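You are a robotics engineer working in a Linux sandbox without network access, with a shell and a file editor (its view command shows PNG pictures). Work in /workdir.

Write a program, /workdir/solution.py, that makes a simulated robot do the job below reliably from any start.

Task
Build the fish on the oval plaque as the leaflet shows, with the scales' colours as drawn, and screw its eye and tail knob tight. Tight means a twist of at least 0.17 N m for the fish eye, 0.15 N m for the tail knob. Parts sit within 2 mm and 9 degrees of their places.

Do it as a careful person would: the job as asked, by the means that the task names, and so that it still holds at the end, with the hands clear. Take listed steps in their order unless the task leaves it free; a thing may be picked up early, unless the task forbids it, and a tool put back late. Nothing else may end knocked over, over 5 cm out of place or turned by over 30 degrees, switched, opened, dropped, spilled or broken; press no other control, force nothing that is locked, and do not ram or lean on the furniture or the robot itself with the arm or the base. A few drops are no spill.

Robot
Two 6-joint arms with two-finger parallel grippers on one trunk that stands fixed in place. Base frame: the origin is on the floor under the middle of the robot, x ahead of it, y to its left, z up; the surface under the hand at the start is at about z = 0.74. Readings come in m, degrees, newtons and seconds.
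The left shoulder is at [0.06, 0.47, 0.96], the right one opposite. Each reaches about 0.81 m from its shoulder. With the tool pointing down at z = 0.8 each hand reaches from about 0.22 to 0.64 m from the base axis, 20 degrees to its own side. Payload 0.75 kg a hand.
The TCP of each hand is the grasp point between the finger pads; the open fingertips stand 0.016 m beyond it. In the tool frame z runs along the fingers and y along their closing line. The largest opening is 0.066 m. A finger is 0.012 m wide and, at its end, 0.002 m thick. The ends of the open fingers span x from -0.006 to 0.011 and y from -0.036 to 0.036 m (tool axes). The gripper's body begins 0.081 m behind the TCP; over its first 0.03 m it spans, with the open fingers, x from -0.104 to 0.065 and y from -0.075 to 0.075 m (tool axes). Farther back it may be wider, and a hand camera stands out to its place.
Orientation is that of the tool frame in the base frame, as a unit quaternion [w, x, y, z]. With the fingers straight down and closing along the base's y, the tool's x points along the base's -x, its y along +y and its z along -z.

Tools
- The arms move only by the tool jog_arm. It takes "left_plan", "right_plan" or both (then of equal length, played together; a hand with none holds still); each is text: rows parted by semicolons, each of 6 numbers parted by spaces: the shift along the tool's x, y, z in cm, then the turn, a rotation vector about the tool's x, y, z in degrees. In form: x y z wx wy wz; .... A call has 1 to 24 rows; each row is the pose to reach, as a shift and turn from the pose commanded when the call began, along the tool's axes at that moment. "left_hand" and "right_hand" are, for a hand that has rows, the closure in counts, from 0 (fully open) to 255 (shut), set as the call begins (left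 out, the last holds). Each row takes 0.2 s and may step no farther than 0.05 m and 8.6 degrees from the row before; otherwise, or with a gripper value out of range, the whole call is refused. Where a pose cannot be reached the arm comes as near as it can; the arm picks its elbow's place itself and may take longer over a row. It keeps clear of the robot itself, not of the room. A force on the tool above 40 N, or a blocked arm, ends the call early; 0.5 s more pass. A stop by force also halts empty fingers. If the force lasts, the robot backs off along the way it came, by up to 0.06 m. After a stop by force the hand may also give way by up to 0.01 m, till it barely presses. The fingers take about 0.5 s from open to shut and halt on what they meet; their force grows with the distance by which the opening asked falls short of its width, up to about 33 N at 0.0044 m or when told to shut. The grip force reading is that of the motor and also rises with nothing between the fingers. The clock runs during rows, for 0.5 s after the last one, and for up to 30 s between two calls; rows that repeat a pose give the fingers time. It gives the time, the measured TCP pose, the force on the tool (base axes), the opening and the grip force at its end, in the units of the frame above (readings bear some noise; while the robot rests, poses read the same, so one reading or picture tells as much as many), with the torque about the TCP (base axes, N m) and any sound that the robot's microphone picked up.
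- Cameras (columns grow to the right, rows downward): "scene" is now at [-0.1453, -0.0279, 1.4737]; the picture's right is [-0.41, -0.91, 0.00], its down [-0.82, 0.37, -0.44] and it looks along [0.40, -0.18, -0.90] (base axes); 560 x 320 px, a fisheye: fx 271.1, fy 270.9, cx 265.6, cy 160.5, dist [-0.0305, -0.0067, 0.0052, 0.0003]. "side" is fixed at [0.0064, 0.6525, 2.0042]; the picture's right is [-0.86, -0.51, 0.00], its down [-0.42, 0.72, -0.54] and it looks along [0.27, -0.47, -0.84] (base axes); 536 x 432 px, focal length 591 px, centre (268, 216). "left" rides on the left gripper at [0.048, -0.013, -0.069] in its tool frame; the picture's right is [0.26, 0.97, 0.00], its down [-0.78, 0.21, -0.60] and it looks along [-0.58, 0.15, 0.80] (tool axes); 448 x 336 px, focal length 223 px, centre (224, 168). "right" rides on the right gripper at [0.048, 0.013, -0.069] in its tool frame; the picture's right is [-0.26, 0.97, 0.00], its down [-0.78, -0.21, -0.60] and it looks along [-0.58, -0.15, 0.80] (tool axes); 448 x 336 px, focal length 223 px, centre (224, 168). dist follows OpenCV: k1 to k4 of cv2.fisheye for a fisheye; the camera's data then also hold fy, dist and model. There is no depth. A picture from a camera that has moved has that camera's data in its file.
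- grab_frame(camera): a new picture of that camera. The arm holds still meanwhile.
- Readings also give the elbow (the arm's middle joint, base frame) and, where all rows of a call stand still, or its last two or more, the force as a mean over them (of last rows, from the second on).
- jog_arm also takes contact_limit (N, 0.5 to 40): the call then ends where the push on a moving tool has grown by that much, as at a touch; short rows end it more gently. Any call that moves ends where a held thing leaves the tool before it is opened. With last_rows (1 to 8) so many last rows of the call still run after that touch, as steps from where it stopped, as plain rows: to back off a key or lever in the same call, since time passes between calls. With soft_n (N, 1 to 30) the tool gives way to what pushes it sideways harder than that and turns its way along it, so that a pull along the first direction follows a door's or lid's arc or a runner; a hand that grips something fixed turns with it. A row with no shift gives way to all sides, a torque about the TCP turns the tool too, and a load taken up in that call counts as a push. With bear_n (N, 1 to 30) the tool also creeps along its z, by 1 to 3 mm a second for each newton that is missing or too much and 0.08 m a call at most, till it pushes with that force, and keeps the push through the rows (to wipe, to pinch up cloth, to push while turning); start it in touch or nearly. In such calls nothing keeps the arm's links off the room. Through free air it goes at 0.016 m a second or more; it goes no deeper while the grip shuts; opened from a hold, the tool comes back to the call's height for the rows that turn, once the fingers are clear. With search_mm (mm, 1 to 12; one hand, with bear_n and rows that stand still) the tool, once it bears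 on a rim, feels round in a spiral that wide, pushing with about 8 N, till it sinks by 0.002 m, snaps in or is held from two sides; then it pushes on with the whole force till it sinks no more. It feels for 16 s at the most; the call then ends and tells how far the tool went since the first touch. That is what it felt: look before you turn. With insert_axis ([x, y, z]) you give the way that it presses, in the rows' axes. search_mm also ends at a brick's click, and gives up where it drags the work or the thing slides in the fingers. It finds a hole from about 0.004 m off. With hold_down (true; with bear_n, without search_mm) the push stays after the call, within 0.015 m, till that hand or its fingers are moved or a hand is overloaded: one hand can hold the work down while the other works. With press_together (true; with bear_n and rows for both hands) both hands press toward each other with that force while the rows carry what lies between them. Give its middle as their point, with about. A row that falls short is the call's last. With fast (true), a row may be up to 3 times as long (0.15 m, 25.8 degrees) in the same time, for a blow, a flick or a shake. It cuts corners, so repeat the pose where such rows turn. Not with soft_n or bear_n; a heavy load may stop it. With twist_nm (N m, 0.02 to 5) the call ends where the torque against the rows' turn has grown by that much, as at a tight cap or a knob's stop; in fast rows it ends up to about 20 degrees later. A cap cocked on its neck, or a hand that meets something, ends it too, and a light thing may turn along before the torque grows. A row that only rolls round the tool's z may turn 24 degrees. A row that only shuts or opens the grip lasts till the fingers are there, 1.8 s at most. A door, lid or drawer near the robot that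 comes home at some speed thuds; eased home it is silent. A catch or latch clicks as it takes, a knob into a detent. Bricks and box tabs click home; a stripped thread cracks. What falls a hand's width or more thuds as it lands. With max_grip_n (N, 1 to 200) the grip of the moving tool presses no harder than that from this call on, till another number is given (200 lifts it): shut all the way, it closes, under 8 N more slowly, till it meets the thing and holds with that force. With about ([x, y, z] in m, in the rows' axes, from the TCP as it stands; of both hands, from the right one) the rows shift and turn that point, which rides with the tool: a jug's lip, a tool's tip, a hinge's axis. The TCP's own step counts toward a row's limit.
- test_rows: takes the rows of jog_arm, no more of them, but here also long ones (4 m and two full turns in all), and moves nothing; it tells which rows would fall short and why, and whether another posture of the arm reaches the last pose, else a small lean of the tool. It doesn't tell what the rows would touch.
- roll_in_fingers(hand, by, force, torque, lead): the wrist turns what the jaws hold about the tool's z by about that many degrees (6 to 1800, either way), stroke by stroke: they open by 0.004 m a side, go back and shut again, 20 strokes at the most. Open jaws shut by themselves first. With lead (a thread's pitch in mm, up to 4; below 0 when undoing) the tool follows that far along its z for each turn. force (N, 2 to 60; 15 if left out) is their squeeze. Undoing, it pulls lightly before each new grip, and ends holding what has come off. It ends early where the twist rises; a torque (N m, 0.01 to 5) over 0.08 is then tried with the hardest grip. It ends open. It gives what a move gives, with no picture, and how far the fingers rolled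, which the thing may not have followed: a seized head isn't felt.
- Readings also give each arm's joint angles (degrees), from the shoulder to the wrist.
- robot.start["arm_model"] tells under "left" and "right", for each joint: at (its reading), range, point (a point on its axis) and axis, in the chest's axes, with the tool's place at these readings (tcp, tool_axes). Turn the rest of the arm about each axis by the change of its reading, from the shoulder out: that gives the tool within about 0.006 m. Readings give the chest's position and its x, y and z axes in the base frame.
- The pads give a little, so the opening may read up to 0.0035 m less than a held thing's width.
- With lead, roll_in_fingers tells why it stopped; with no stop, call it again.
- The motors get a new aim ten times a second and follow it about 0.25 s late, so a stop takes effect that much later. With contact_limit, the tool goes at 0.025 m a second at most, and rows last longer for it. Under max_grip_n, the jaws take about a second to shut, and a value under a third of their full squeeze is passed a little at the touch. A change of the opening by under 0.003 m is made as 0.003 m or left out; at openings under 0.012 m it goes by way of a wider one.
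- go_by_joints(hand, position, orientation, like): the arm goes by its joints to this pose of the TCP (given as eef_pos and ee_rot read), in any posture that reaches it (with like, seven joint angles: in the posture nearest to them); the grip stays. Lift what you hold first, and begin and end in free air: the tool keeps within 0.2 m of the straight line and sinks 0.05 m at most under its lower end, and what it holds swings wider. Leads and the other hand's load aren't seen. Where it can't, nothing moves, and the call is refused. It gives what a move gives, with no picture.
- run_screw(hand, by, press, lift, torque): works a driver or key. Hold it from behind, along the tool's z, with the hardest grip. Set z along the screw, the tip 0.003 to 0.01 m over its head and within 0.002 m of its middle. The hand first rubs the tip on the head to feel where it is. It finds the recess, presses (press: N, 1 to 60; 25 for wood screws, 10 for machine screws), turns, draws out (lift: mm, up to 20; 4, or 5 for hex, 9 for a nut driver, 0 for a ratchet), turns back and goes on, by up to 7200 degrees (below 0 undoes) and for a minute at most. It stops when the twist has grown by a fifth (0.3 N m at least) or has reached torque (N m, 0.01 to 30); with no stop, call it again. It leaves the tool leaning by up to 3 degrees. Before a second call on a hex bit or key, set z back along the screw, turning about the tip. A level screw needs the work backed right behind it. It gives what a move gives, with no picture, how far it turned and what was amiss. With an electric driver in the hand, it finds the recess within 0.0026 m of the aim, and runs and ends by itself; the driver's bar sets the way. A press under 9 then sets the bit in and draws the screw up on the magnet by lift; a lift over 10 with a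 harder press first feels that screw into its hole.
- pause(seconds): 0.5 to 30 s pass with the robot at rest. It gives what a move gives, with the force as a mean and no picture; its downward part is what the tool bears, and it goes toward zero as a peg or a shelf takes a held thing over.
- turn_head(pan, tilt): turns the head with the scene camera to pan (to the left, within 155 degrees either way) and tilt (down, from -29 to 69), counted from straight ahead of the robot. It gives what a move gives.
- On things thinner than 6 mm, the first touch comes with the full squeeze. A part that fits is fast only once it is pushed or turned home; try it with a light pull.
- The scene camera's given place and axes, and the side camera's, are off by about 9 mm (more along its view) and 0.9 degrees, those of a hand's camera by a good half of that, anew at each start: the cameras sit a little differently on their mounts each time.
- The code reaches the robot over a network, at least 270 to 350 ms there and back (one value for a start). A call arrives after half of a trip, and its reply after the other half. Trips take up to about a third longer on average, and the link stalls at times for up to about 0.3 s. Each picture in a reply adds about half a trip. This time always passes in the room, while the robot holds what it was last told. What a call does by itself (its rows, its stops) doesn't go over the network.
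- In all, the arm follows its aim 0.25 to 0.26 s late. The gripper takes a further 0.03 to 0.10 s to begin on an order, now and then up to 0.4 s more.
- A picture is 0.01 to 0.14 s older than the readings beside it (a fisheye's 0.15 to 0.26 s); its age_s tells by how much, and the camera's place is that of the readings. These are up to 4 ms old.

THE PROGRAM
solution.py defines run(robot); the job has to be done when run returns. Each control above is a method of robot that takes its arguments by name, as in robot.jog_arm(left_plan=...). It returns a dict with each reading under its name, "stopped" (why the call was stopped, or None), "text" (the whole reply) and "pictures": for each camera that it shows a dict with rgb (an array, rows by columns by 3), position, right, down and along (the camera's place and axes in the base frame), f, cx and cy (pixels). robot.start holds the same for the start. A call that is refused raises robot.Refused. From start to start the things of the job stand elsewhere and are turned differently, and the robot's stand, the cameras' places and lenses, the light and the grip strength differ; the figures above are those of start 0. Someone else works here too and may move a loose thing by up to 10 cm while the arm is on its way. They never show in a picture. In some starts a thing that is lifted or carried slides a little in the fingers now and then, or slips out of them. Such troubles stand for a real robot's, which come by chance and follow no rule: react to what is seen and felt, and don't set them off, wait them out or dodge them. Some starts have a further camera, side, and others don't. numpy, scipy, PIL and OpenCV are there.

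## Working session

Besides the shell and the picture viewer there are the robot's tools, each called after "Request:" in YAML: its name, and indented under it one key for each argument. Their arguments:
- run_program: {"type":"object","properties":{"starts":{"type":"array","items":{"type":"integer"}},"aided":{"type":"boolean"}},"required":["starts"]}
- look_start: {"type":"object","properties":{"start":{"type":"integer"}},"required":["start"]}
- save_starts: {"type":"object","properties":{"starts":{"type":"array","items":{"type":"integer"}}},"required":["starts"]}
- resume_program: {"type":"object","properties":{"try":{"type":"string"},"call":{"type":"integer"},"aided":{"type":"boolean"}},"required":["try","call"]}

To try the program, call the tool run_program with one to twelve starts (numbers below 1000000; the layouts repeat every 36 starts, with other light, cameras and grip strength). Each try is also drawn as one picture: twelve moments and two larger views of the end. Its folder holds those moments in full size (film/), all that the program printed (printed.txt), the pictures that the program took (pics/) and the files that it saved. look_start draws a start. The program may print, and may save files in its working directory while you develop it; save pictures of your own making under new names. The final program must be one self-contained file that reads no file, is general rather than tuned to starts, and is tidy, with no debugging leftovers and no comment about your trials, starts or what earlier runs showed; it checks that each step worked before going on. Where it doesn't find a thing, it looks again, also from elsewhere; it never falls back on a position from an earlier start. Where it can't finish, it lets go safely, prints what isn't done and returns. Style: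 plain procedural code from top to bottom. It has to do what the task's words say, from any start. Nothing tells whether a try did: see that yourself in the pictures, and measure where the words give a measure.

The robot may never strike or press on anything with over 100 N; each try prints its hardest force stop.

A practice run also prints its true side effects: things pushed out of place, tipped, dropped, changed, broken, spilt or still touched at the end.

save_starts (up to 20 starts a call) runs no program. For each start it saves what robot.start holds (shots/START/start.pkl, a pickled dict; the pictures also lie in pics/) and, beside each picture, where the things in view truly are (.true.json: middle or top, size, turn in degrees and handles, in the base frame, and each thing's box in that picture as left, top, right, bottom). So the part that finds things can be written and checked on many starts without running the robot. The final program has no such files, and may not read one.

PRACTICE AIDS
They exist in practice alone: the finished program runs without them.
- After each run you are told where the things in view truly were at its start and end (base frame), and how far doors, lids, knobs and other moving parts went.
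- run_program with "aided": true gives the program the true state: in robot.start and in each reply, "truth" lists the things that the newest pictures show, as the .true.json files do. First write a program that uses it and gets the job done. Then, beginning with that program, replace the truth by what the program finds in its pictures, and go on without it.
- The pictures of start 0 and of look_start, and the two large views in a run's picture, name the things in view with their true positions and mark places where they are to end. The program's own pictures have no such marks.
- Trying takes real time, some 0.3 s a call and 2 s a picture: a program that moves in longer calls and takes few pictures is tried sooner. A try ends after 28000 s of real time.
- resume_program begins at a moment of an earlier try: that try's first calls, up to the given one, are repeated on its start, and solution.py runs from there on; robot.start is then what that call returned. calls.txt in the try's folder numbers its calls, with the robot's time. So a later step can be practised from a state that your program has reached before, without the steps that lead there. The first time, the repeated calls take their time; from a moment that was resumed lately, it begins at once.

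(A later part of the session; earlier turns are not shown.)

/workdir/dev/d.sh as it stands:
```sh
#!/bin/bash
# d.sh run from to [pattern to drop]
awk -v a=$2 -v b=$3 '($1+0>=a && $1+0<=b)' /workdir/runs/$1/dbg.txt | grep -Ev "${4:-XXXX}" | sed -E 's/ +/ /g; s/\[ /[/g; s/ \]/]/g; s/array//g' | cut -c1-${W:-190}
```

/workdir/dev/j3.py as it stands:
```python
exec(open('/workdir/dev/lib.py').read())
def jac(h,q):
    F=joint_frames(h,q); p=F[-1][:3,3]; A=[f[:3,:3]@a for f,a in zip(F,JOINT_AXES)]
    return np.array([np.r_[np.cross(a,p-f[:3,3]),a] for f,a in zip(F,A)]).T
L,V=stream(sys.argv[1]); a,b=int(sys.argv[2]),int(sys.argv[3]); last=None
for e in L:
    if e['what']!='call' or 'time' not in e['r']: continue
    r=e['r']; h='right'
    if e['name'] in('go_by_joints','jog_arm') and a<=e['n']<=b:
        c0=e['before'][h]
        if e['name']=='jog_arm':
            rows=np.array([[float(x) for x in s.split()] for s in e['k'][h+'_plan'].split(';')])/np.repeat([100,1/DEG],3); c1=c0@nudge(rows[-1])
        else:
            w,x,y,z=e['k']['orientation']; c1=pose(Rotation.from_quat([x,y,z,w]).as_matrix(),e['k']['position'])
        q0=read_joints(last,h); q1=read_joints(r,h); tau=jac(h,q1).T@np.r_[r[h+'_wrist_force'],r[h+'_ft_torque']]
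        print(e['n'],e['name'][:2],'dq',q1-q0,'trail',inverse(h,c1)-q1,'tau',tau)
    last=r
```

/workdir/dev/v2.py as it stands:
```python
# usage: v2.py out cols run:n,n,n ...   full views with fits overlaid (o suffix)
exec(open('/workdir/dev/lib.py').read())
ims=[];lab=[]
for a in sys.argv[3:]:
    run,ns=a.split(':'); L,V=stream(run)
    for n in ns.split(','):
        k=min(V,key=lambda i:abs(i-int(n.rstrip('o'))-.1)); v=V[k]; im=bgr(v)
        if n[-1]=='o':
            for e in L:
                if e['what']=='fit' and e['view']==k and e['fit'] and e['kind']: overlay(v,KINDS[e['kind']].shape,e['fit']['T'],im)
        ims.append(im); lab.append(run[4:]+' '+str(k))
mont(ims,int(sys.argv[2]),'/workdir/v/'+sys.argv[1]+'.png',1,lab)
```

Request:
run_program:
  starts: [5,13,11,2]
  aided: true

```text
start 5: the program ran to its end; ended at 383 s after 230 calls; force stops 0; side effects: fish knob is still touched; picture: runs/014_start5/film.png
truly, at the start (base frame, m): oval plaque middle [0.418, -0.151, 0.764], turned -92.0 degrees; fish tail middle [0.434, -0.461, 0.748], turned -87.0 degrees; fish fin middle [0.584, -0.498, 0.749], turned 173.0 degrees; fish fin middle [0.431, -0.598, 0.749], turned 165.0 degrees; teal fish scale middle [0.32, 0.185, 0.75], turned 152.0 degrees; red fish scale middle [0.592, 0.073, 0.75], turned 179.0 degrees; red fish scale middle [0.232, 0.148, 0.751], turned -143.0 degrees; white fish scale middle [0.221, 0.299, 0.75], turned 108.0 degrees; teal fish scale middle [0.447, 0.16, 0.75], turned -168.0 degrees; white fish scale middle [0.337, 0.414, 0.75], turned 140.0 degrees; teal fish scale middle [0.617, 0.163, 0.75], turned 35.0 degrees; red fish scale middle [0.349, 0.114, 0.75], turned -92.0 degrees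; red fish scale middle [0.328, 0.339, 0.75], turned 88.0 degrees; teal fish scale middle [0.446, 0.088, 0.75], turned 163.0 degrees; red fish scale middle [0.528, 0.146, 0.75], turned -17.0 degrees; white fish scale middle [0.415, 0.286, 0.75], turned 17.0 degrees
truly, at the end (base frame, m): oval plaque middle [0.418, -0.151, 0.764], turned -92.0 degrees; fish tail middle [0.422, -0.055, 0.764], turned -92.0 degrees; fish fin middle [0.345, -0.118, 0.765], turned 138.0 degrees; fish fin middle [0.494, -0.123, 0.765], turned 38.0 degrees; teal fish scale middle [0.32, 0.185, 0.75], turned 152.0 degrees; red fish scale middle [0.592, 0.073, 0.75], turned 179.0 degrees; red fish scale middle [0.232, 0.148, 0.751], turned -143.0 degrees; white fish scale middle [0.221, 0.299, 0.75], turned 108.0 degrees; teal fish scale middle [0.447, 0.16, 0.75], turned -168.0 degrees; white fish scale middle [0.337, 0.414, 0.75], turned 140.0 degrees; teal fish scale middle [0.617, 0.163, 0.75], turned 35.0 degrees; red fish scale middle [0.349, 0.114, 0.75], turned -92.0 degrees; red fish scale middle [0.328, 0.339, 0.75], turned 88.0 degrees; teal fish scale middle [0.434, 0.104, 0.751], turned 159.0 degrees; red fish scale middle [0.528, 0.146, 0.75], turned -17.0 degrees; white fish scale middle [0.415, 0.286, 0.75], turned 17.0 degrees
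not done: teal scale
real 534 s, cpu 49 s

start 13: the program ran to its end; ended at 334 s after 198 calls; force stops 0; side effects: fish knob is still touched; picture: runs/014_start13/film.png
truly, at the start (base frame, m): oval plaque middle [0.388, -0.27, 0.764], turned -86.0 degrees; fish tail middle [0.465, -0.525, 0.748], turned -90.0 degrees; fish fin middle [0.412, -0.781, 0.749], turned 43.0 degrees; fish fin middle [0.413, -0.671, 0.749], turned 85.0 degrees; teal fish scale middle [0.317, 0.109, 0.75], turned 102.0 degrees; red fish scale middle [0.52, 0.036, 0.75], turned 9.0 degrees; red fish scale middle [0.236, 0.138, 0.751], turned -130.0 degrees; white fish scale middle [0.219, 0.231, 0.75], turned -8.0 degrees; teal fish scale middle [0.483, 0.267, 0.75], turned -167.0 degrees; white fish scale middle [0.346, -0.037, 0.75], turned 48.0 degrees; teal fish scale middle [0.516, 0.101, 0.75], turned -108.0 degrees; red fish scale middle [0.211, 0.053, 0.751], turned -70.0 degrees; red fish scale middle [0.415, 0.175, 0.751], turned -52.0 degrees; teal fish scale middle [0.51, -0.033, 0.75], turned -31.0 degrees; red fish scale middle [0.437, 0.099, 0.75], turned 175.0 degrees; white fish scale middle [0.343, 0.188, 0.75], turned 108.0 degrees
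truly, at the end (base frame, m): oval plaque middle [0.388, -0.27, 0.764], turned -86.0 degrees; fish tail middle [0.381, -0.173, 0.764], turned -85.0 degrees; fish fin middle [0.311, -0.244, 0.765], turned 144.0 degrees; fish fin middle [0.46, -0.233, 0.765], turned 45.0 degrees; teal fish scale middle [0.317, 0.109, 0.75], turned 102.0 degrees; red fish scale middle [0.52, 0.036, 0.75], turned 9.0 degrees; red fish scale middle [0.236, 0.138, 0.751], turned -130.0 degrees; white fish scale middle [0.219, 0.231, 0.75], turned -8.0 degrees; teal fish scale middle [0.483, 0.267, 0.75], turned -167.0 degrees; white fish scale middle [0.346, -0.037, 0.75], turned 48.0 degrees; teal fish scale middle [0.516, 0.101, 0.75], turned -108.0 degrees; red fish scale middle [0.211, 0.053, 0.751], turned -70.0 degrees; red fish scale middle [0.415, 0.175, 0.751], turned -52.0 degrees; teal fish scale middle [0.386, -0.238, 0.766], turned -85.0 degrees; red fish scale middle [0.437, 0.099, 0.75], turned 175.0 degrees; white fish scale middle [0.343, 0.188, 0.75], turned 108.0 degrees
real 479 s, cpu 52 s

start 11: the program ran to its end; ended at 466 s after 276 calls; force stops 0; side effects: fish eye is still touched; picture: runs/014_start11/film.png
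truly, at the start (base frame, m): oval plaque middle [0.38, -0.209, 0.764], turned -96.0 degrees; fish tail middle [0.631, -0.652, 0.748], turned 78.0 degrees; fish fin middle [0.492, -0.657, 0.749], turned -138.0 degrees; fish fin middle [0.385, -0.667, 0.749], turned 97.0 degrees; teal fish scale middle [0.51, 0.101, 0.75], turned 40.0 degrees; red fish scale middle [0.618, 0.3, 0.75], turned 157.0 degrees; red fish scale middle [0.695, 0.133, 0.75], turned 97.0 degrees; white fish scale middle [0.391, 0.025, 0.751], turned -116.0 degrees; teal fish scale middle [0.617, 0.06, 0.75], turned 62.0 degrees; white fish scale middle [0.572, -0.241, 0.75], turned -42.0 degrees; teal fish scale middle [0.31, 0.214, 0.75], turned -46.0 degrees; red fish scale middle [0.282, 0.103, 0.75], turned -58.0 degrees; red fish scale middle [0.432, 0.285, 0.75], turned -74.0 degrees; teal fish scale middle [0.419, 0.094, 0.75], turned 102.0 degrees; red fish scale middle [0.514, 0.196, 0.75], turned 133.0 degrees; white fish scale middle [0.426, 0.177, 0.75], turned 84.0 degrees
truly, at the end (base frame, m): oval plaque middle [0.381, -0.209, 0.764], turned -96.0 degrees; fish tail middle [0.391, -0.113, 0.764], turned -95.0 degrees; fish fin middle [0.315, -0.163, 0.769], turned 131.0 degrees; fish fin middle [0.458, -0.186, 0.765], turned 34.0 degrees; teal fish scale middle [0.51, 0.101, 0.75], turned 40.0 degrees; red fish scale middle [0.618, 0.3, 0.75], turned 157.0 degrees; red fish scale middle [0.695, 0.133, 0.75], turned 97.0 degrees; white fish scale middle [0.391, 0.025, 0.751], turned -116.0 degrees; teal fish scale middle [0.617, 0.06, 0.75], turned 62.0 degrees; white fish scale middle [0.572, -0.241, 0.75], turned -42.0 degrees; teal fish scale middle [0.31, 0.214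, 0.75], turned -46.0 degrees; red fish scale middle [0.282, 0.103, 0.75], turned -58.0 degrees; red fish scale middle [0.432, 0.285, 0.75], turned -74.0 degrees; teal fish scale middle [0.384, -0.177, 0.766], turned -96.0 degrees; red fish scale middle [0.514, 0.196, 0.75], turned 133.0 degrees; white fish scale middle [0.426, 0.177, 0.75], turned 84.0 degrees
real 647 s, cpu 65 s

start 2: the program ran to its end; ended at 297 s after 190 calls; force stops 0; side effects: fish eye is still touched; picture: runs/014_start2/film.png
truly, at the start (base frame, m): oval plaque middle [0.417, -0.209, 0.764], turned -87.0 degrees; fish tail middle [0.465, -0.477, 0.748], turned 70.0 degrees; fish fin middle [0.242, -0.636, 0.749], turned -98.0 degrees; fish fin middle [0.506, -0.638, 0.749], turned -149.0 degrees; teal fish scale middle [0.233, -0.035, 0.75], turned -119.0 degrees; red fish scale middle [0.427, 0.313, 0.75], turned -108.0 degrees; red fish scale middle [0.212, 0.185, 0.751], turned -114.0 degrees; white fish scale middle [0.481, 0.081, 0.75], turned 87.0 degrees; teal fish scale middle [0.599, 0.233, 0.75], turned 38.0 degrees; white fish scale middle [0.344, 0.034, 0.751], turned -73.0 degrees; teal fish scale middle [0.417, 0.045, 0.75], turned 74.0 degrees; red fish scale middle [0.218, 0.11, 0.751], turned -67.0 degrees; red fish scale middle [0.283, 0.232, 0.75], turned -72.0 degrees; teal fish scale middle [0.553, 0.132, 0.75], turned -103.0 degrees; red fish scale middle [0.551, 0.034, 0.75], turned 157.0 degrees; white fish scale middle [0.291, 0.343, 0.75], turned 166.0 degrees
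truly, at the end (base frame, m): oval plaque middle [0.417, -0.21, 0.764], turned -87.0 degrees; fish tail middle [0.412, -0.114, 0.764], turned -87.0 degrees; fish fin middle [0.242, -0.636, 0.749], turned -98.0 degrees; fish fin middle [0.49, -0.175, 0.765], turned 43.0 degrees; teal fish scale middle [0.416, -0.178, 0.766], turned -84.0 degrees; red fish scale middle [0.427, 0.313, 0.75], turned -108.0 degrees; red fish scale middle [0.212, 0.185, 0.751], turned -114.0 degrees; white fish scale middle [0.481, 0.081, 0.75], turned 87.0 degrees; teal fish scale middle [0.599, 0.233, 0.75], turned 38.0 degrees; white fish scale middle [0.344, 0.034, 0.751], turned -73.0 degrees; teal fish scale middle [0.417, 0.045, 0.75], turned 74.0 degrees; red fish scale middle [0.218, 0.11, 0.751], turned -67.0 degrees; red fish scale middle [0.283, 0.232, 0.75], turned -72.0 degrees; teal fish scale middle [0.553, 0.132, 0.75], turned -103.0 degrees; red fish scale middle [0.551, 0.034, 0.75], turned 157.0 degrees; white fish scale middle [0.291, 0.343, 0.75], turned 166.0 degrees
not done: fin
real 425 s, cpu 41 s
```

```bash
cd /workdir && for s in 13 11; do echo "#### $s"; W=130 dev/d.sh 014_start$s 45 400 ' fit |aim|sighted|grip'; done
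```

```text
#### 13
50 NOT SEEN
53 ===== fin [0.41 -0.68] right 0.0 q [-31. 31. 107. 0. 42. -116.] False t 87.1
71 dab [0. 0.] 0 [-0.16 -0.26 0.35 0.06 -0.04 -0.05] [0.2, -0.2, 6.1]
72 ON fin [-0.1 0.08 0.24 0.08 0.03 0.05] heading -0.7160300490419711
76 RESULT fin [-0.36 -0.04 1.06 -0.01 -1.27 0.26] 0.8913389689054406 (([450.31, -242.69, 756.]), 45.0, 0, [0.756, 0.774])
76 ===== fin [0.4 -0.79] right 0.0 q [-43. 39. 92. 0. 50. -85.] False t 123.0
93 dab [0. 0.] 0 [0.01 -0.86 3.89 -0.22 0.11 0.11] [-5.9, -3.3, 18.1]
94 stuck at [-0.38 -0.73 4.92 0.07 -0.45 0.22]
95 dab [0.25 0.25] 0 [-0.86 2.09 -0.21 0.14 0.14 -0.29] [-2.0, -4.5, 7.4]
96 ON fin [0.04 1.97 0.53 -1.22 1.05 -0.41] heading 0.6928664512651518
100 RESULT fin [0.35 0.2 0.3 -0.65 -0.49 -0.35] 0.9022040994351276 (([322.08, -252.05, 756.]), 144.0, 0, [0.756, 0.774])
100 ===== tail [0.46 -0.55] right 0.0 q [-11. 31. 106. 0. 43. -101.] False t 163.6
108 DROPPED
111 ===== tail [0.46 -0.51] right 0.0 q [-6. 31. 107. 0. 42. -110.] False t 182.3
127 dab [0. 0.] 0 [1.59 -0.95 18.01 -0. -0.08 -0.27] [0.1, 0.7, 1.0]
129 ON tail [1.26 -1.11 8.3 -0.69 -1.19 0.05] heading 179.97826312525018
130 dab [0. 0.] 0 [1.89 0.21 2.65 0.06 -0.29 0.26] [-2.4, -3.8, 14.9]
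131 ON tail [0.09 -0.07 1.63 0.23 2.55 0.72] heading 179.5219452335424
135 RESULT tail [0.09 1.05 -0.54 -0.07 0.87 0.95] 0.8124638257652483 (([383.18, -197.9 , 756.]), -85.0, 0, [0.756, 0.772])
135 ===== teal scale [0.51 -0.03] right 4.0 q [47. 64. 40. -7. 66. -146.] False t 220.5
152 dab [0. 0.] 0 [-1.23 -1.56 2.52 0.08 0.13 -0.08] [-4.6, -1.0, 12.6]
153 ON teal scale [-1.15 -1.91 1.93 -0.79 -0.75 -0.03] heading -141.87461960708904
157 RESULT teal scale [-0.69 0.01 -0.9 -0.01 0.16 0.59] 0.8150323145565341 (([385.54, -232.72, 756.]), -85.0, 0, [0.756, 0.777])
157 ===== head [0.29 -0.61] right 0.3 q [-31. 14. 139. 0. 28. 139.] False t 256.3
174 dab [0. 0.] 0 [-0.43 -0.04 24.74 -0.07 -0.04 -0.13] [1.6, 2.2, 0.5]
176 ON head [-0.26 -0.35 8.76 -0.17 -0.47 -0.04] heading 15.024039471531628
177 dab [0. 0.] 0 [-0.14 0.29 0.02 0.04 0.22 0.16] [0.1, -0.2, 5.8]
178 ON head [-0.16 0.42 0.2 0.6 0.24 0.21] heading 15.005512954100865
182 RESULT head [-1.01 -0.47 0.43 0.53 -0.06 0.14] 0.8823804648341949 None
182 ===== tail knob [0.47 -0.66] right 0.0 q [-25. 37. 96. 0. 47. -27.] False t 306.7
#### 11
59 dab [0. 0.] 0 [-0.7 0.62 1.27 0.04 0.02 -0.04] [-5.3, -4.1, 8.4]
60 ON fin [-0.73 0.7 1.19 0.05 0.52 -0.18] heading -0.06585933010116955
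64 RESULT fin [-0.43 0.25 1.2 -0.45 -0.64 0.23] 0.8875799257163549 (([446.64, -193.66, 756.]), 34.0, 0, [0.756, 0.774])
64 ===== fin [0.5 -0.65] right 0.0 q [-22. 40. 89. -0. 51. 116.] False t 101.4
82 dab [0. 0.] 0 [-0.1 1.39 5.17 0.22 0.1 -0.11] [-4.2, -5.9, 20.8]
83 stuck at [-0.11 1.67 5. 0.29 0.77 -0.2]
84 dab [0. 0.] 0 [0.42 -2.95 6.35 -0.72 -0.26 0.08] [-4.6, -4.3, 20.3]
85 stuck at [0.37 -2.83 6.62 -0.52 -0.68 0.17]
86 dab [0. 0.] 0 [-0.19 -1.73 6.88 -0.66 0.05 -0.21] [-3.5, -4.3, 22.5]
87 stuck at [-0.23 -1.82 6.84 -0.51 0.27 -0.21]
88 dab [0. 0.] 0 [0.64 -1.87 6.62 -0.53 -0.04 0.09] [-3.9, -4.8, 19.9]
89 stuck at [0.54 -2.05 6.34 -1.22 0.02 0.08]
90 dab [0. 0.] 0 [0.26 0.18 5.68 -0.07 -0.21 0.21] [-5.4, -5.7, 21.3]
91 stuck at [0.32 0.55 5.97 0.4 -0. 0.1]
92 dab [-0.25 -0.25] 0 [0.25 1.7 4.9 -0.08 0.16 0.13] [-4.2, -5.3, 22.5]
93 stuck at [0.26 1.7 4.94 -0.49 0.35 0.05]
94 dab [-0.25 -0.25] 0 [0.63 -2.61 6.61 -0.76 -0.19 -0.13] [-4.2, -5.7, 21.2]
95 stuck at [0.63 -2.64 6.55 -0.07 -0.33 -0.05]
96 dab [-0.25 -0.25] 0 [-1.13 0.89 5.7 0.05 0.2 -0.18] [-5.4, -5.6, 22.2]
97 stuck at [-1.07 0.75 5.27 -1.54 0.57 -0.35]
98 dab [0. -0.25] 0 [1.47 -3.79 6.18 -0.81 -0.17 0.26] [-2.2, -1.9, 17.8]
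99 stuck at [1.39 -3.76 6.4 -0.34 -0.32 0.39]
100 dab [0. -0.25] 0 [0.14 0.91 5.3 0.26 -0.02 -0.11] [-4.9, -4.6, 20.7]
101 stuck at [0.26 1.09 5.37 0.52 -0.21 -0.09]
102 dab [0. -0.5] 0 [-0.05 0.18 6. 0.05 0.03 -0.11] [-4.7, -5.2, 21.6]
103 stuck at [-0.2 0.05 5.93 -0.1 0.52 -0.2]
104 dab [0.75 -0.5] 0 [1.22 -2.9 6.29 -0.6 -0.22 0.17] [-6.1, -6.1, 18.6]
105 stuck at [1.25 -2.96 6.34 -0.78 -0.76 0.4]
109 RESULT fin [1.16 -5.24 4. 10.72 0.8 -3.62] 0.8554023702188448 (([323.99, -173.34, 754.]), 131.0, 15, [0.754, 0.783])
109 ===== tail [0.63 -0.63] right 2.2 q [-14. 60. 48. -6. 66. 45.] False t 180.3
117 NOT SEEN
120 ===== tail [0.64 -0.63] right 2.5 q [-14. 62. 46. -6. 67. 45.] False t 201.7
124 NOT SEEN
127 ===== tail [0.64 -0.63] right 2.5 q [-14. 62. 45. -6. 67. 45.] False t 213.9
148 dab [0. 0.] 0 [-1.52 -2.6 24.89 -0.14 0.07 0.01] [-3.2, -3.5, 13.6]
149 stuck at [-0.88 -1.89 25.76 3.96 -2.82 -3.75]
150 dab [0. 0.] 0 [1.63 -1.31 18.1 0.15 -0.42 0.13] [-0.2, -0.5, 2.3]
152 SLID
152 ON tail [2.32 -0.91 7.04 -1.64 -0.86 3.12] heading -133.84846218286856
153 dab [0. 0.] 0 [2.12 -0.46 1.16 -0.14 -0.32 0.06] [-0.4, -4.2, 13.4]
154 ON tail [2.02 -0.3 1.55 -0.18 -0.09 0.87] heading -134.68837731254163
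158 RESULT tail [-0.02 0.91 0.67 0.11 0.01 1.] 0.798465723775516 (([388.82, -137.9 , 756.]), -95.0, 0, [0.756, 0.772])
158 ===== teal scale [0.42 0.09] right 5.6 q [52. 66. 39. 16. 56. 139.] False t 264.6
166 NOT SEEN
169 ===== teal scale [0.42 0.09] right 5.5 q [53. 65. 40. 15. 55. 141.] False t 286.2
177 NOT SEEN
180 ===== teal scale [0.41 0.09] right 5.1 q [54. 63. 44. 13. 51. 148.] False t 302.0
190 ===== teal scale [0.41 0.1] left 5.7 q [-47. 47. 74. -0. 59. 49.] [0.25 -0.04] t 313.9
206 set down [0.45 -0.73 2.86 -0.26 -0.25 -0.09] [-5.3, 12.5, 9.5]
210 ===== teal scale [0.25 -0.04] right 0.5 q [67. 39. 90. -0. 52. -113.] False t 350.5
229 dab [0. 0.] 0 [0.36 -1.24 0.23 -0.26 -0.31 0.2] [-2.0, -1.6, 8.2]
230 ON teal scale [-0.06 -1.43 1.08 -0.98 2.34 0.3] heading -174.67853740058771
234 RESULT teal scale [-1.45 0.49 -1.34 -0.46 0.91 0.5] 0.8073326733065931 (([384.55, -171.73, 756.]), -96.0, 0, [0.756, 0.777])
234 ===== head [0.34 -0.47] right 0.0 q [-0. 15. 137. 0. 29. 95.] False t 395.8
253 dab [0. 0.] 0 [0.39 -0.74 25.5 0.07 -0.09 0.05] [1.1, 0.7, 0.2]
255 ON head [0.67 -0.53 9.11 -0.05 -0.13 -0.] heading -0.15284985326492617
256 dab [0. 0.] 0 [0.36 0.11 0.38 0.1 0.13 0.16] [-0.4, -1.7, 9.4]
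257 ON head [0.35 0.05 0.22 0.11 0.27 0.32] heading -0.2811228634974418
261 RESULT head [-1.28 -0.72 0.34 0.13 0.25 0.3] 0.8731126139975843 None
261 ===== eye [0.44 -0.57] right 0.0 q [-15. 30. 110. 0. 40. -12.] False t 441.4
```

```bash
cd /workdir && for s in 5 2; do echo "#### $s"; W=130 dev/d.sh 014_start$s 45 400 ' fit |aim|sighted|grip'; done; grep -a "^44 \[" runs/014_start2/dbg.txt
```

```text
#### 5
61 dab [0. 0.] 0 [0.32 0.48 1.47 0.05 -0.2 0.05] [1.1, 1.5, 5.6]
62 ON fin [0.88 0.62 1.35 0.41 -1.54 0.03] heading 30.68936196992728
66 RESULT fin [-0.63 -0.28 1.02 -0.77 -0.66 0.17] 0.9064973198647743 (([483.2 , -131.43, 756.]), 38.0, 0, [0.756, 0.774])
66 ===== fin [0.6 -0.5] right 4.0 q [-8. 47. 76. 13. 52. 112.] False t 111.5
78 ===== fin [0.6 -0.51] right 4.1 q [-9. 41. 92. 26. 29. 128.] False t 131.9
97 dab [0. 0.] 0 [1.9 -0.48 0.26 0.01 -0.16 0.08] [-2.5, -3.5, 5.5]
98 ON fin [2.07 -0.45 0.28 0.24 -0.45 0.2] heading 30.275284184871932
102 RESULT fin [-0.17 0.1 0.98 -1.49 0.31 -0.14] 0.9380039657485792 (([355.18, -127.17, 756.]), 138.0, 0, [0.756, 0.774])
102 ===== tail [0.44 -0.49] right 0.0 q [-3. 27. 114. 0. 38. -95.] False t 176.3
118 dab [0. 0.] 0 [-0.12 0.05 18.48 -0.05 -0.06 0.27] [1.5, 2.2, 1.4]
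120 ON tail [-0.2 0.21 7.87 -2.73 1. 0.15] heading 178.20197647777266
121 dab [0. 0.] 0 [-0.3 0.28 0.83 0.2 0.14 -0.14] [2.7, 2.9, 7.6]
122 ON tail [-0.54 -0.05 1.22 0.66 0.77 -0.37] heading 178.46748118303074
126 RESULT tail [0.9 0.45 -0.58 0.3 1.26 -0.39] 0.8132344356348844 (([421.13, -79.98, 756.]), -92.0, 0, [0.756, 0.772])
126 ===== teal scale [0.45 0.08] left 4.7 q [-45. 54. 59. -0. 67. 91.] [0.29 0.02] t 215.1
135 DROPPED
138 ===== teal scale [0.46 0.08] left 4.7 q [-45. 55. 58. -0. 67. 95.] [0.29 0.02] t 237.8
148 ===== teal scale [0.46 0.07] left 4.9 q [-45. 57. 54. -0. 70. 91.] [0.29 0.02] t 249.1
159 ===== teal scale [0.46 0.07] left 5.0 q [-45. 58. 52. -0. 71. 133.] [0.29 0.02] t 261.9
166 NOT SEEN
169 ===== teal scale [0.46 0.07] left 4.9 q [-45. 57. 54. -0. 70. 135.] [0.29 0.02] t 277.4
175 NOT SEEN
178 ===== teal scale [0.46 0.07] left 4.8 q [-45. 56. 55. -0. 69. 91.] [0.29 0.02] t 290.8
185 DROPPED
186 STOPPED jog_arm stopped in row 9 (left hand): the held thing left the tool; the commanded pose is now the measured one
189 ===== head [0.29 -0.48] right 0.2 q [-2. 9. 147. 0. 24. 117.] False t 307.7
204 dab [0. 0.] 0 [-2.11 -0.17 30.43 0.16 0.2 -0.23] [-2.7, 0.1, 17.3]
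205 stuck at [-1.56 -0.4 30.64 0.03 -1.43 -0.45]
206 dab [0.25 0.] 0 [-0.39 -2.04 24.01 -0.24 -0.05 0.37] [1.7, 1.6, -0.1]
208 ON head [-0.35 -1.93 6.88 -0.19 -0.16 0.14] heading 0.09025113059066253
209 dab [0. 0.] 0 [-1.81 -1.65 1.38 -0.06 -0.01 0.17] [-5.7, -2.2, 12.7]
210 ON head [-0.33 -1.81 1.51 -0.03 -3.83 -0.47] heading 0.7013440862750251
214 RESULT head [-0.9 0.6 0.59 0.2 0.35 -0.41] 0.8831738384650427 None
214 ===== tail knob [0.33 -0.57] right 0.0 q [-20. 19. 133. -0. 28. -24.] False t 351.3
#### 2
62 dab [0. 0.] 0 [0.45 -0.26 5.96 -0.13 -0.09 -0.37] [-2.4, -2.1, 13.5]
63 SLID
63 stuck at [1.03 -0.15 5.27 -0.97 4.74 0.04]
64 dab [-0.25 0.] 0 [-0.49 0.33 0.86 0.03 -0.05 0.13] [0.2, -0.3, 6.3]
65 ON fin [-0.28 0.48 1.21 0.93 -1.12 0.41] heading -1.2674447688562065
69 RESULT fin [0.22 0.26 0.75 0.44 0.17 -0.08] 0.8902598108394195 (([479.98, -184.34, 756.]), 43.0, 0, [0.756, 0.774])
69 ===== tail [0.47 -0.45] right 0.0 q [2. 32. 105. 0. 43. 112.] False t 108.9
85 SLID
88 dab [0. 0.] 0 [2.84 -2.44 16.98 -0.53 -0.3 0.12] [-3.3, -2.9, 0.8]
90 ON tail [2.73 -1.42 6.39 -1.82 -2.66 0.06] heading -179.98642862258222
91 dab [0. 0.] 0 [2.21 -1.05 1.27 -0.35 -0.13 0.22] [-2.5, -3.0, 10.7]
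92 ON tail [2.23 -0.91 1.39 -0.16 -0. 0.03] heading -179.76692517130036
96 RESULT tail [0.57 0.31 0.13 -0.4 0.99 0.15] 0.7642424168691202 (([413.31, -138.97, 756.]), -87.0, 0, [0.756, 0.772])
96 ===== teal scale [0.23 -0.03] right 3.7 q [64. 45. 78. 10. 65. 43.] False t 155.8
110 SLID
115 dab [0. 0.] 0 [-1.36 -0.07 2.18 -0.08 0.17 0.07] [-1.7, -0.5, 9.9]
116 ON teal scale [-0.93 -0.44 1.2 -1.88 -1.57 0.18] heading 118.73884605490282
120 RESULT teal scale [-0.76 0.53 -1.25 -0.24 -0.18 2.44] 0.8675060999372213 (([415.45, -172.73, 756.]), -84.0, 0, [0.756, 0.777])
120 ===== head [0.26 -0.5] right 2.1 q [-8. 7. 152. -1. 22. 44.] False t 191.3
136 dab [0. 0.] 0 [-0.14 -0.5 25.18 0.11 0.01 0.29] [2.4, 1.5, -0.2]
138 ON head [-0.12 -0.8 8.24 0.1 -0.27 -0.] heading 44.73783239455145
139 dab [0. 0.] 0 [0.13 0.07 0.18 0.12 0.26 0.26] [0.2, 0.7, 6.7]
140 ON head [0.08 0.26 0.43 0.18 0.8 0.26] heading 44.78000907148494
144 RESULT head [-0.65 0.06 0.37 0.17 0.6 0.14] 0.8698135212196013 None
144 ===== eye [0.71 -0.55] right 6.9 q [-7. 61. 51. 1. 44. -1.] [0.61 -0.46] t 232.2
157 set down [0.74 1.33 1. 0.09 -0.02 0.34] [0.1, 0.6, 6.4]
161 ===== eye [0.61 -0.46] right 0.0 q [1. 55. 60. 0. 66. -12.] False t 259.7
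172 ===== eye [0.61 -0.46] right 0.0 q [1. 55. 60. -0. 65. -12.] False t 272.1
44 [('teal scale', 2), ('red scale', 3), ('tail', 5), ('red scale', 4), ('teal scale', 1), ('eye', 3), ('fin', 5), ('tail knob', 1), ('head', 2), ('white scale', 3), ('white scale', 2), ('red scale', 2), ('white scale', 3), ('red scale', 3), ('red scale', 2), ('teal scale', 2), ('red scale', 4), ('teal scale', 1)]
```

```bash
cd /workdir && python3 dev/j3.py 014_start11 76 104;  W=150 dev/d.sh 014_start5 126 187 'aim'
```

```text
76 jo dq [ 34.36   9.79  -8.94   0.12  -0.52 -83.9 ] trail [-0.12 -0.21 -0.11  0.03 -0.18  0.14] tau [ 0.15 -0.74 -0.79 -0.05 -0.07 -0.05]
78 jo dq [-0.1   1.64  0.19 -0.2  -2.06  0.8 ] trail [-0.31 -0.4  -0.12 -0.   -0.08  0.31] tau [ 0.02 -0.27 -0.47  0.08 -0.04  0.03]
80 jo dq [-0.26  0.69  0.61  0.48 -1.75 -0.7 ] trail [-0.34 -0.29 -0.02  0.54 -0.34 -0.35] tau [ 0.16 -1.2  -0.98 -0.   -0.06 -0.06]
82 jo dq [ 0.27  0.22  0.77 -1.08 -1.63  1.6 ] trail [ 0.06  0.65 -0.05 -0.02 -1.22 -0.04] tau [-0.34 -6.39 -0.8  -0.07  1.86  0.04]
84 jo dq [-0.53 -0.13 -0.13  1.49 -0.84 -1.9 ] trail [-0.01  0.72 -0.15 -0.16 -0.5   0.27] tau [ 0.24 -6.47 -1.2   0.05  1.59  0.01]
86 jo dq [ 0.36 -0.22  0.36 -1.18 -0.22  1.6 ] trail [ 0.1   0.92 -0.11  0.02 -0.56 -0.13] tau [-0.14 -7.37 -1.89  0.04  1.5   0.05]
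88 jo dq [-0.05  0.02  0.02  0.48 -0.09 -0.7 ] trail [-0.14  0.8  -0.08  0.15 -0.71 -0.1 ] tau [-0.16 -6.34 -1.18  0.01  1.53  0.06]
90 jo dq [-0.2   0.36 -0.52  0.5   1.3  -0.7 ] trail [-0.02  0.71 -0.34 -0.16 -0.98  0.4 ] tau [ 0.11 -6.45 -0.61  0.02  2.05  0.01]
92 jo dq [ 0.11 -0.23  0.75 -0.3  -0.99  0.3 ] trail [-0.25  0.82 -0.46  0.12 -0.68 -0.05] tau [-0.11 -7.03 -1.25 -0.13  1.83 -0.02]
94 jo dq [-0.29  0.17 -0.79  0.8   0.31 -0.7 ] trail [-0.13  0.85 -0.35 -0.02 -0.41 -0.17] tau [-0.27 -6.69 -1.06 -0.01  1.76  0.03]
96 jo dq [ 0.08 -0.27  0.76 -0.81 -0.33  0.8 ] trail [ 0.01  0.78 -0.15  0.18 -1.08 -0.22] tau [ 0.09 -6.77 -0.8   0.14  2.01  0.04]
98 jo dq [-0.13  0.82 -1.82  1.19  1.68 -1.6 ] trail [-0.22  0.65 -0.1   0.01 -0.42  0.11] tau [ 0.23 -6.08 -2.06 -0.04  1.01 -0.06]
100 jo dq [ 0.01 -0.16  0.59 -0.4   0.18  0.8 ] trail [-0.11  0.61  0.05 -0.15 -1.31  0.05] tau [ 0.21 -6.39 -0.91  0.15  1.89  0.05]
102 jo dq [ 0.1  -0.2   0.2  -0.4  -0.46  0.4 ] trail [ 0.    0.75 -0.03 -0.07 -1.17  0.02] tau [ 0.01 -6.68 -0.98  0.06  1.94  0.03]
104 jo dq [-0.23  0.07 -0.23  1.09 -0.38 -1.4 ] trail [-0.04  0.72 -0.19 -0.1  -0.61  0.28] tau [ 0.21 -5.75 -0.21  0.04  1.76  0.01]
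126 fit track_plaque 126 plaque 0.70 strain 0.2 x [-0.28 -0.18 -0.02 -0.05 -0.03 -0.04]
126 fit track_work 126 fin 0.84 strain 10.6 x [-0.99 0.87 1.82 0.27 0.03 0.01]
126 fit track_work 126 fin 0.93 strain 7.5 x [0.39 0.74 -1.61 0.2 -1.1 -0.64]
126 fit is_seated 126 tail 0.81 strain 0.5 x [0.9 0.45 -0.58 0.3 1.26 -0.39]
126 RESULT tail [0.9 0.45 -0.58 0.3 1.26 -0.39] 0.8132344356348844 (([421.13, -79.98, 756.]), -92.0, 0, [0.756, 0.772])
126 ===== teal scale [0.45 0.08] left 4.7 q [-45. 54. 59. -0. 67. 91.] [0.29 0.02] t 215.1
130 fit track_part 130 scale 0.79 strain 14.2 x [-1.07 1.86 6.95 0.3 0.1 -0.96]
130 sighted [-0.81 1.04 1.24 -0.06 -0.1 -1.01] tool off [1.12 -3.41 -31.11 0.33 0.46 -0.78]
132 fit track_part 132 scale 0.82 strain 9.5 x [-0.17 -0.43 3.5 -0.18 -0.23 -0.04]
132 sighted [-1.37 1.28 1.47 -0.14 -0.14 -1.08] tool off [-0.82 -0.74 -12.5 -0.06 0.03 -0.11]
134 fit track_part 134 scale 0.80 strain 4.5 x [-0.12 -0.2 1.96 -0.43 0.05 0.3]
134 sighted [-1.49 1.34 1.15 -0.19 -0.02 -0.59] tool off [-0.66 1.13 -0.84 -0.47 -0.39 0.21]
135 grip 0.0209
135 DROPPED
138 fit track_part 138 scale 0.91 strain 0.2 x [0.02 0.08 0.45 0.19 0.09 0.12]
138 fit track_part 138 scale 0.76 strain 0.0 x [1.47 0.07 -0.02 -0.04 -0.01 2.11]
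138 ===== teal scale [0.46 0.08] left 4.7 q [-45. 55. 58. -0. 67. 95.] [0.29 0.02] t 237.8
140 fit track_part 140 scale 0.86 strain 4.6 x [-1.89 2.19 2.77 0.1 -0.13 -0.61]
140 sighted [-1.86 1.8 0.72 -0.07 -0.15 -0.64] tool off [-0.56 -3.42 -36.57 0.22 0.02 -0.45]
142 fit track_part 142 scale 0.83 strain 1.2 x [-0.19 0.04 1.02 -0.18 -0.1 -0.18]
142 sighted [-2.17 2.06 0.42 -0.14 -0.09 -0.78] tool off [0. -1.11 -14.52 0.43 -0.16 -0.35]
144 fit track_part 144 scale 0.53 strain 1.9 x [-1.34 0.72 0.4 0.05 -0.42 1.75]
144 sighted [-3.55 2.64 0.2 -0.06 -0.26 0.89] tool off [0.4 -3.27 0.39 -0.02 0.32 1.68]
146 fit track_part 146 scale 0.49 strain 2.3 x [-2.08 1.35 0.61 0.18 -0.25 1.56]
146 sighted [-5.31 3.57 0.27 -0.01 -0.2 2.36] tool off [0.24 -3.39 0.19 0.23 0.29 1.64]
148 fit track_part 148 scale 0.52 strain 2.8 x [-1.4 0.9 0.69 0.07 -0.48 2.03]
148 sighted [-6.8 4.28 0.34 -0.06 -0.29 4.27] tool off [0.09 -3.48 0.45 -0.21 0.17 1.99]
148 ===== teal scale [0.46 0.07] left 4.9 q [-45. 57. 54. -0. 70. 91.] [0.29 0.02] t 249.1
151 fit track_part 151 scale 0.87 strain 0.2 x [2.11 -0.85 0.19 -0.1 -0.07 -1.93]
151 sighted [1.98 -0.71 -0.3 -0.04 0.24 -1.9] tool off [0.6 1.33 -38.24 0.31 -0.13 -1.91]
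153 fit track_part 153 scale 0.81 strain 0.6 x [-0. 0.22 0.59 -0.16 -0.09 -0.32]
153 sighted [1.9 -0.38 -0.08 -0.08 0.22 -2.18] tool off [1.08 -1.34 -14.2 0.32 -0.04 -0.35]
155 fit track_part 155 scale 0.52 strain 2.6 x [-2.25 2.03 0.25 0.19 -0.24 2.31]
155 sighted [0. 1.16 -0.25 0.05 0.09 0.05] tool off [1.18 -3.97 -0.01 0.19 0.37 2.08]
157 fit track_part 157 scale 0.50 strain 2.0 x [-1.94 1.47 0.47 0.13 -0.23 1.52]
157 sighted [-1.7 2.28 -0.13 0.04 0.11 1.5] tool off [0.87 -4.41 0.23 0.2 0.19 1.67]
159 fit track_part 159 scale 0.52 strain 3.1 x [-2.05 1.45 0.24 0.17 -0.47 1.45]
159 sighted [-3.74 3.37 -0.23 0.06 -0. 2.82] tool off [0.77 -3.86 0.12 -0.04 0.44 1.42]
159 ===== teal scale [0.46 0.07] left 5.0 q [-45. 58. 52. -0. 71. 133.] [0.29 0.02] t 261.9
162 fit track_part 162 scale 0.84 strain 2.1 x [1.24 -1.02 1.52 -0.26 0.49 -1.61]
162 sighted [2.6 -0.59 0.17 -0.15 0.41 -1.48] tool off [0.47 1.62 -37.27 0.16 -1.1 -1.39]
164 fit track_part 164 scale 0.79 strain 1.1 x [-0.38 0.65 0.96 -0.12 0.3 -0.09]
164 sighted [2.9 -0.03 0.19 -0.11 0.37 -1.47] tool off [-0.23 -2.5 -13.31 0.35 -0.33 -0.08]
166 fit track_part 166 scale 0.33 strain 3.1 x [-1.07 1.77 1.12 -0.41 0.01 0.5]
166 NOT SEEN
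169 fit track_part 169 scale 0.90 strain 3.7 x [0.02 -5.12 -0.88 -0.4 0.08 -0.07]
169 fit track_part 169 scale 0.89 strain 0.7 x [-0.34 -0.44 -0.68 0.05 -0.22 4.85]
169 ===== teal scale [0.46 0.07] left 4.9 q [-45. 57. 54. -0. 70. 135.] [0.29 0.02] t 277.4
171 fit track_part 171 scale 0.83 strain 2.0 x [0.69 0.92 1.81 0.06 0.29 -0.2]
171 sighted [1.59 0.59 0.58 -0.05 0.13 -0.17] tool off [-0.87 -0.59 -36.55 0.22 -0.47 -0.12]
173 fit track_part 173 scale 0.80 strain 3.2 x [-0.42 0.07 1.53 -0.14 0.56 0.19]
173 sighted [2.34 0.69 0.7 -0.12 0.28 0.12] tool off [-0.07 -1.96 -13.29 0.38 -0.73 0.21]
175 fit track_part 175 scale 0.21 strain 1.1 x [-0.31 1.89 -0.1 -0.17 -0.16 1.69]
175 NOT SEEN
178 fit track_part 178 scale 0.90 strain 3.5 x [1.13 0.7 2.27 0.65 -0.12 -0.67]
178 fit track_part 178 scale 0.91 strain 5.8 x [1.28 -1.54 -1.63 -0.04 -0.09 0.09]
178 fit track_part 178 scale 0.87 strain 1.3 x [-0.49 -0.25 -1.12 -0.08 -0.13 0.12]
178 ===== teal scale [0.46 0.07] left 4.8 q [-45. 56. 55. -0. 69. 91.] [0.29 0.02] t 290.8
180 fit track_part 180 scale 0.86 strain 3.1 x [1.37 0.32 2.23 0.17 -0.22 -0.45]
180 sighted [1.04 -0.18 0.78 0.01 -0.12 -0.5] tool off [-0.94 -0.15 -35.99 0.37 0.35 -0.35]
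182 fit track_part 182 scale 0.83 strain 1.1 x [-0.01 0.55 0.93 -0.22 -0.01 -0.16]
182 sighted [1.04 0.57 0.59 -0.13 -0.01 -0.6] tool off [-0.21 -2.74 -12.99 0.61 -0.05 0.02]
184 fit track_part 184 scale 0.76 strain 1.7 x [0.23 -0.22 1.09 -0.24 -0.12 -0.14]
184 sighted [1.1 0.67 0.75 -0.13 -0.06 -0.69] tool off [0.02 1.71 0.54 -0.51 -0.08 -0.13]
185 grip 0.0218
185 DROPPED
186 STOPPED jog_arm stopped in row 9 (left hand): the held thing left the tool; the commanded pose is now the measured one
```

```bash
cd /workdir && python3 dev/v2.py a 3 014_start5:134o,142o,144o,175o,184o 014_start11:117o,166o,91o 014_start13:50o; W=150 dev/d.sh 014_start11 110 124;  W=150 dev/d.sh 014_start13 45 50;  W=150 dev/d.sh 014_start13 101 108
```

```text
113 fit track_part 113 tail 0.65 strain 0.5 x [-0.57 -3.28 0.72 -0.28 -0.12 -0.21]
113 sighted [-0.79 -2.36 0.15 0.05 -0.08 -0.19] tool off [-1.75 -3.71 -36.41 0.37 0.46 -0.02]
115 fit track_part 115 tail 0.63 strain 0.3 x [0.32 -0.32 0.45 -0.13 -0.12 0.13]
115 sighted [-0.71 -2.37 0.23 0.08 -0.08 -0.04] tool off [-2.6 0.12 -15.3 -0.17 -0.1 0.14]
117 fit track_part 117 tail 0.36 strain 1.1 x [0.65 0.03 0.18 -0.1 -0.4 -0.07]
117 fit track_part 117 tail 0.39 strain 0.4 x [0.44 0.16 0.01 -0.16 -0.19 -0.24]
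117 NOT SEEN
120 fit track_part 120 tail 0.83 strain 1.4 x [-0.15 -0.18 -1.29 0.17 0.3 -0.03]
120 ===== tail [0.64 -0.63] right 2.5 q [-14. 62. 46. -6. 67. 45.] False t 201.7
122 fit track_part 122 tail 0.79 strain 0.7 x [0.27 0.4 1.02 0.08 0.05 0.11]
122 sighted [0.42 0.38 0.39 0.06 -0.12 0.11] tool off [-5.27 -1.1 -35.8 0.24 0.11 -0.13]
124 fit track_part 124 tail 0.36 strain 1.0 x [0.69 0.16 0.63 -0.22 -0.27 -0.42]
124 NOT SEEN
46 fit track_part 46 fin 0.68 strain 4.0 x [-0.02 -4.97 2.16 -0.26 -0.29 0.03]
46 sighted [-0.55 -4.23 0.64 0.2 -0.17 0.18] tool off [-0.93 5.84 -38.31 -0.04 0.19 0.22]
48 fit track_part 48 fin 0.50 strain 1.7 x [1.73 -0.26 -0.2 -0.21 0.42 -0.45]
48 sighted [1.25 -3.83 -0.2 0.14 0.26 -0.41] tool off [2.26 0.45 -17.57 0.12 -0.48 -0.51]
50 fit track_part 50 fin 0.40 strain 3.4 x [0.03 -0.16 0.41 -0.32 0.7 0.07]
50 NOT SEEN
103 fit track_part 103 tail 0.81 strain 2.8 x [1.08 2.99 1.02 -0.09 0.54 -0.31]
103 sighted [2.02 3.04 0.03 0.06 0.1 -0.12] tool off [-0.52 4.13 -38.79 -0.01 0.42 0.14]
105 fit track_part 105 tail 0.77 strain 2.1 x [-0.01 0.24 0.76 0.55 0.05 -0.13]
105 sighted [2. 2.25 -0.06 0.39 -0.14 -0.19] tool off [-1.38 -1.5 -15.69 -0.51 -0.27 -0.11]
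107 fit track_part 107 tail 0.77 strain 0.8 x [-0.54 -0.24 0.73 0.08 0.04 0.01]
107 sighted [1.6 1.94 0.02 0.17 -0.16 -0.18] tool off [-0.33 0. 1.04 -0.17 -0.09 -0.1]
108 grip 0.0
108 DROPPED
```

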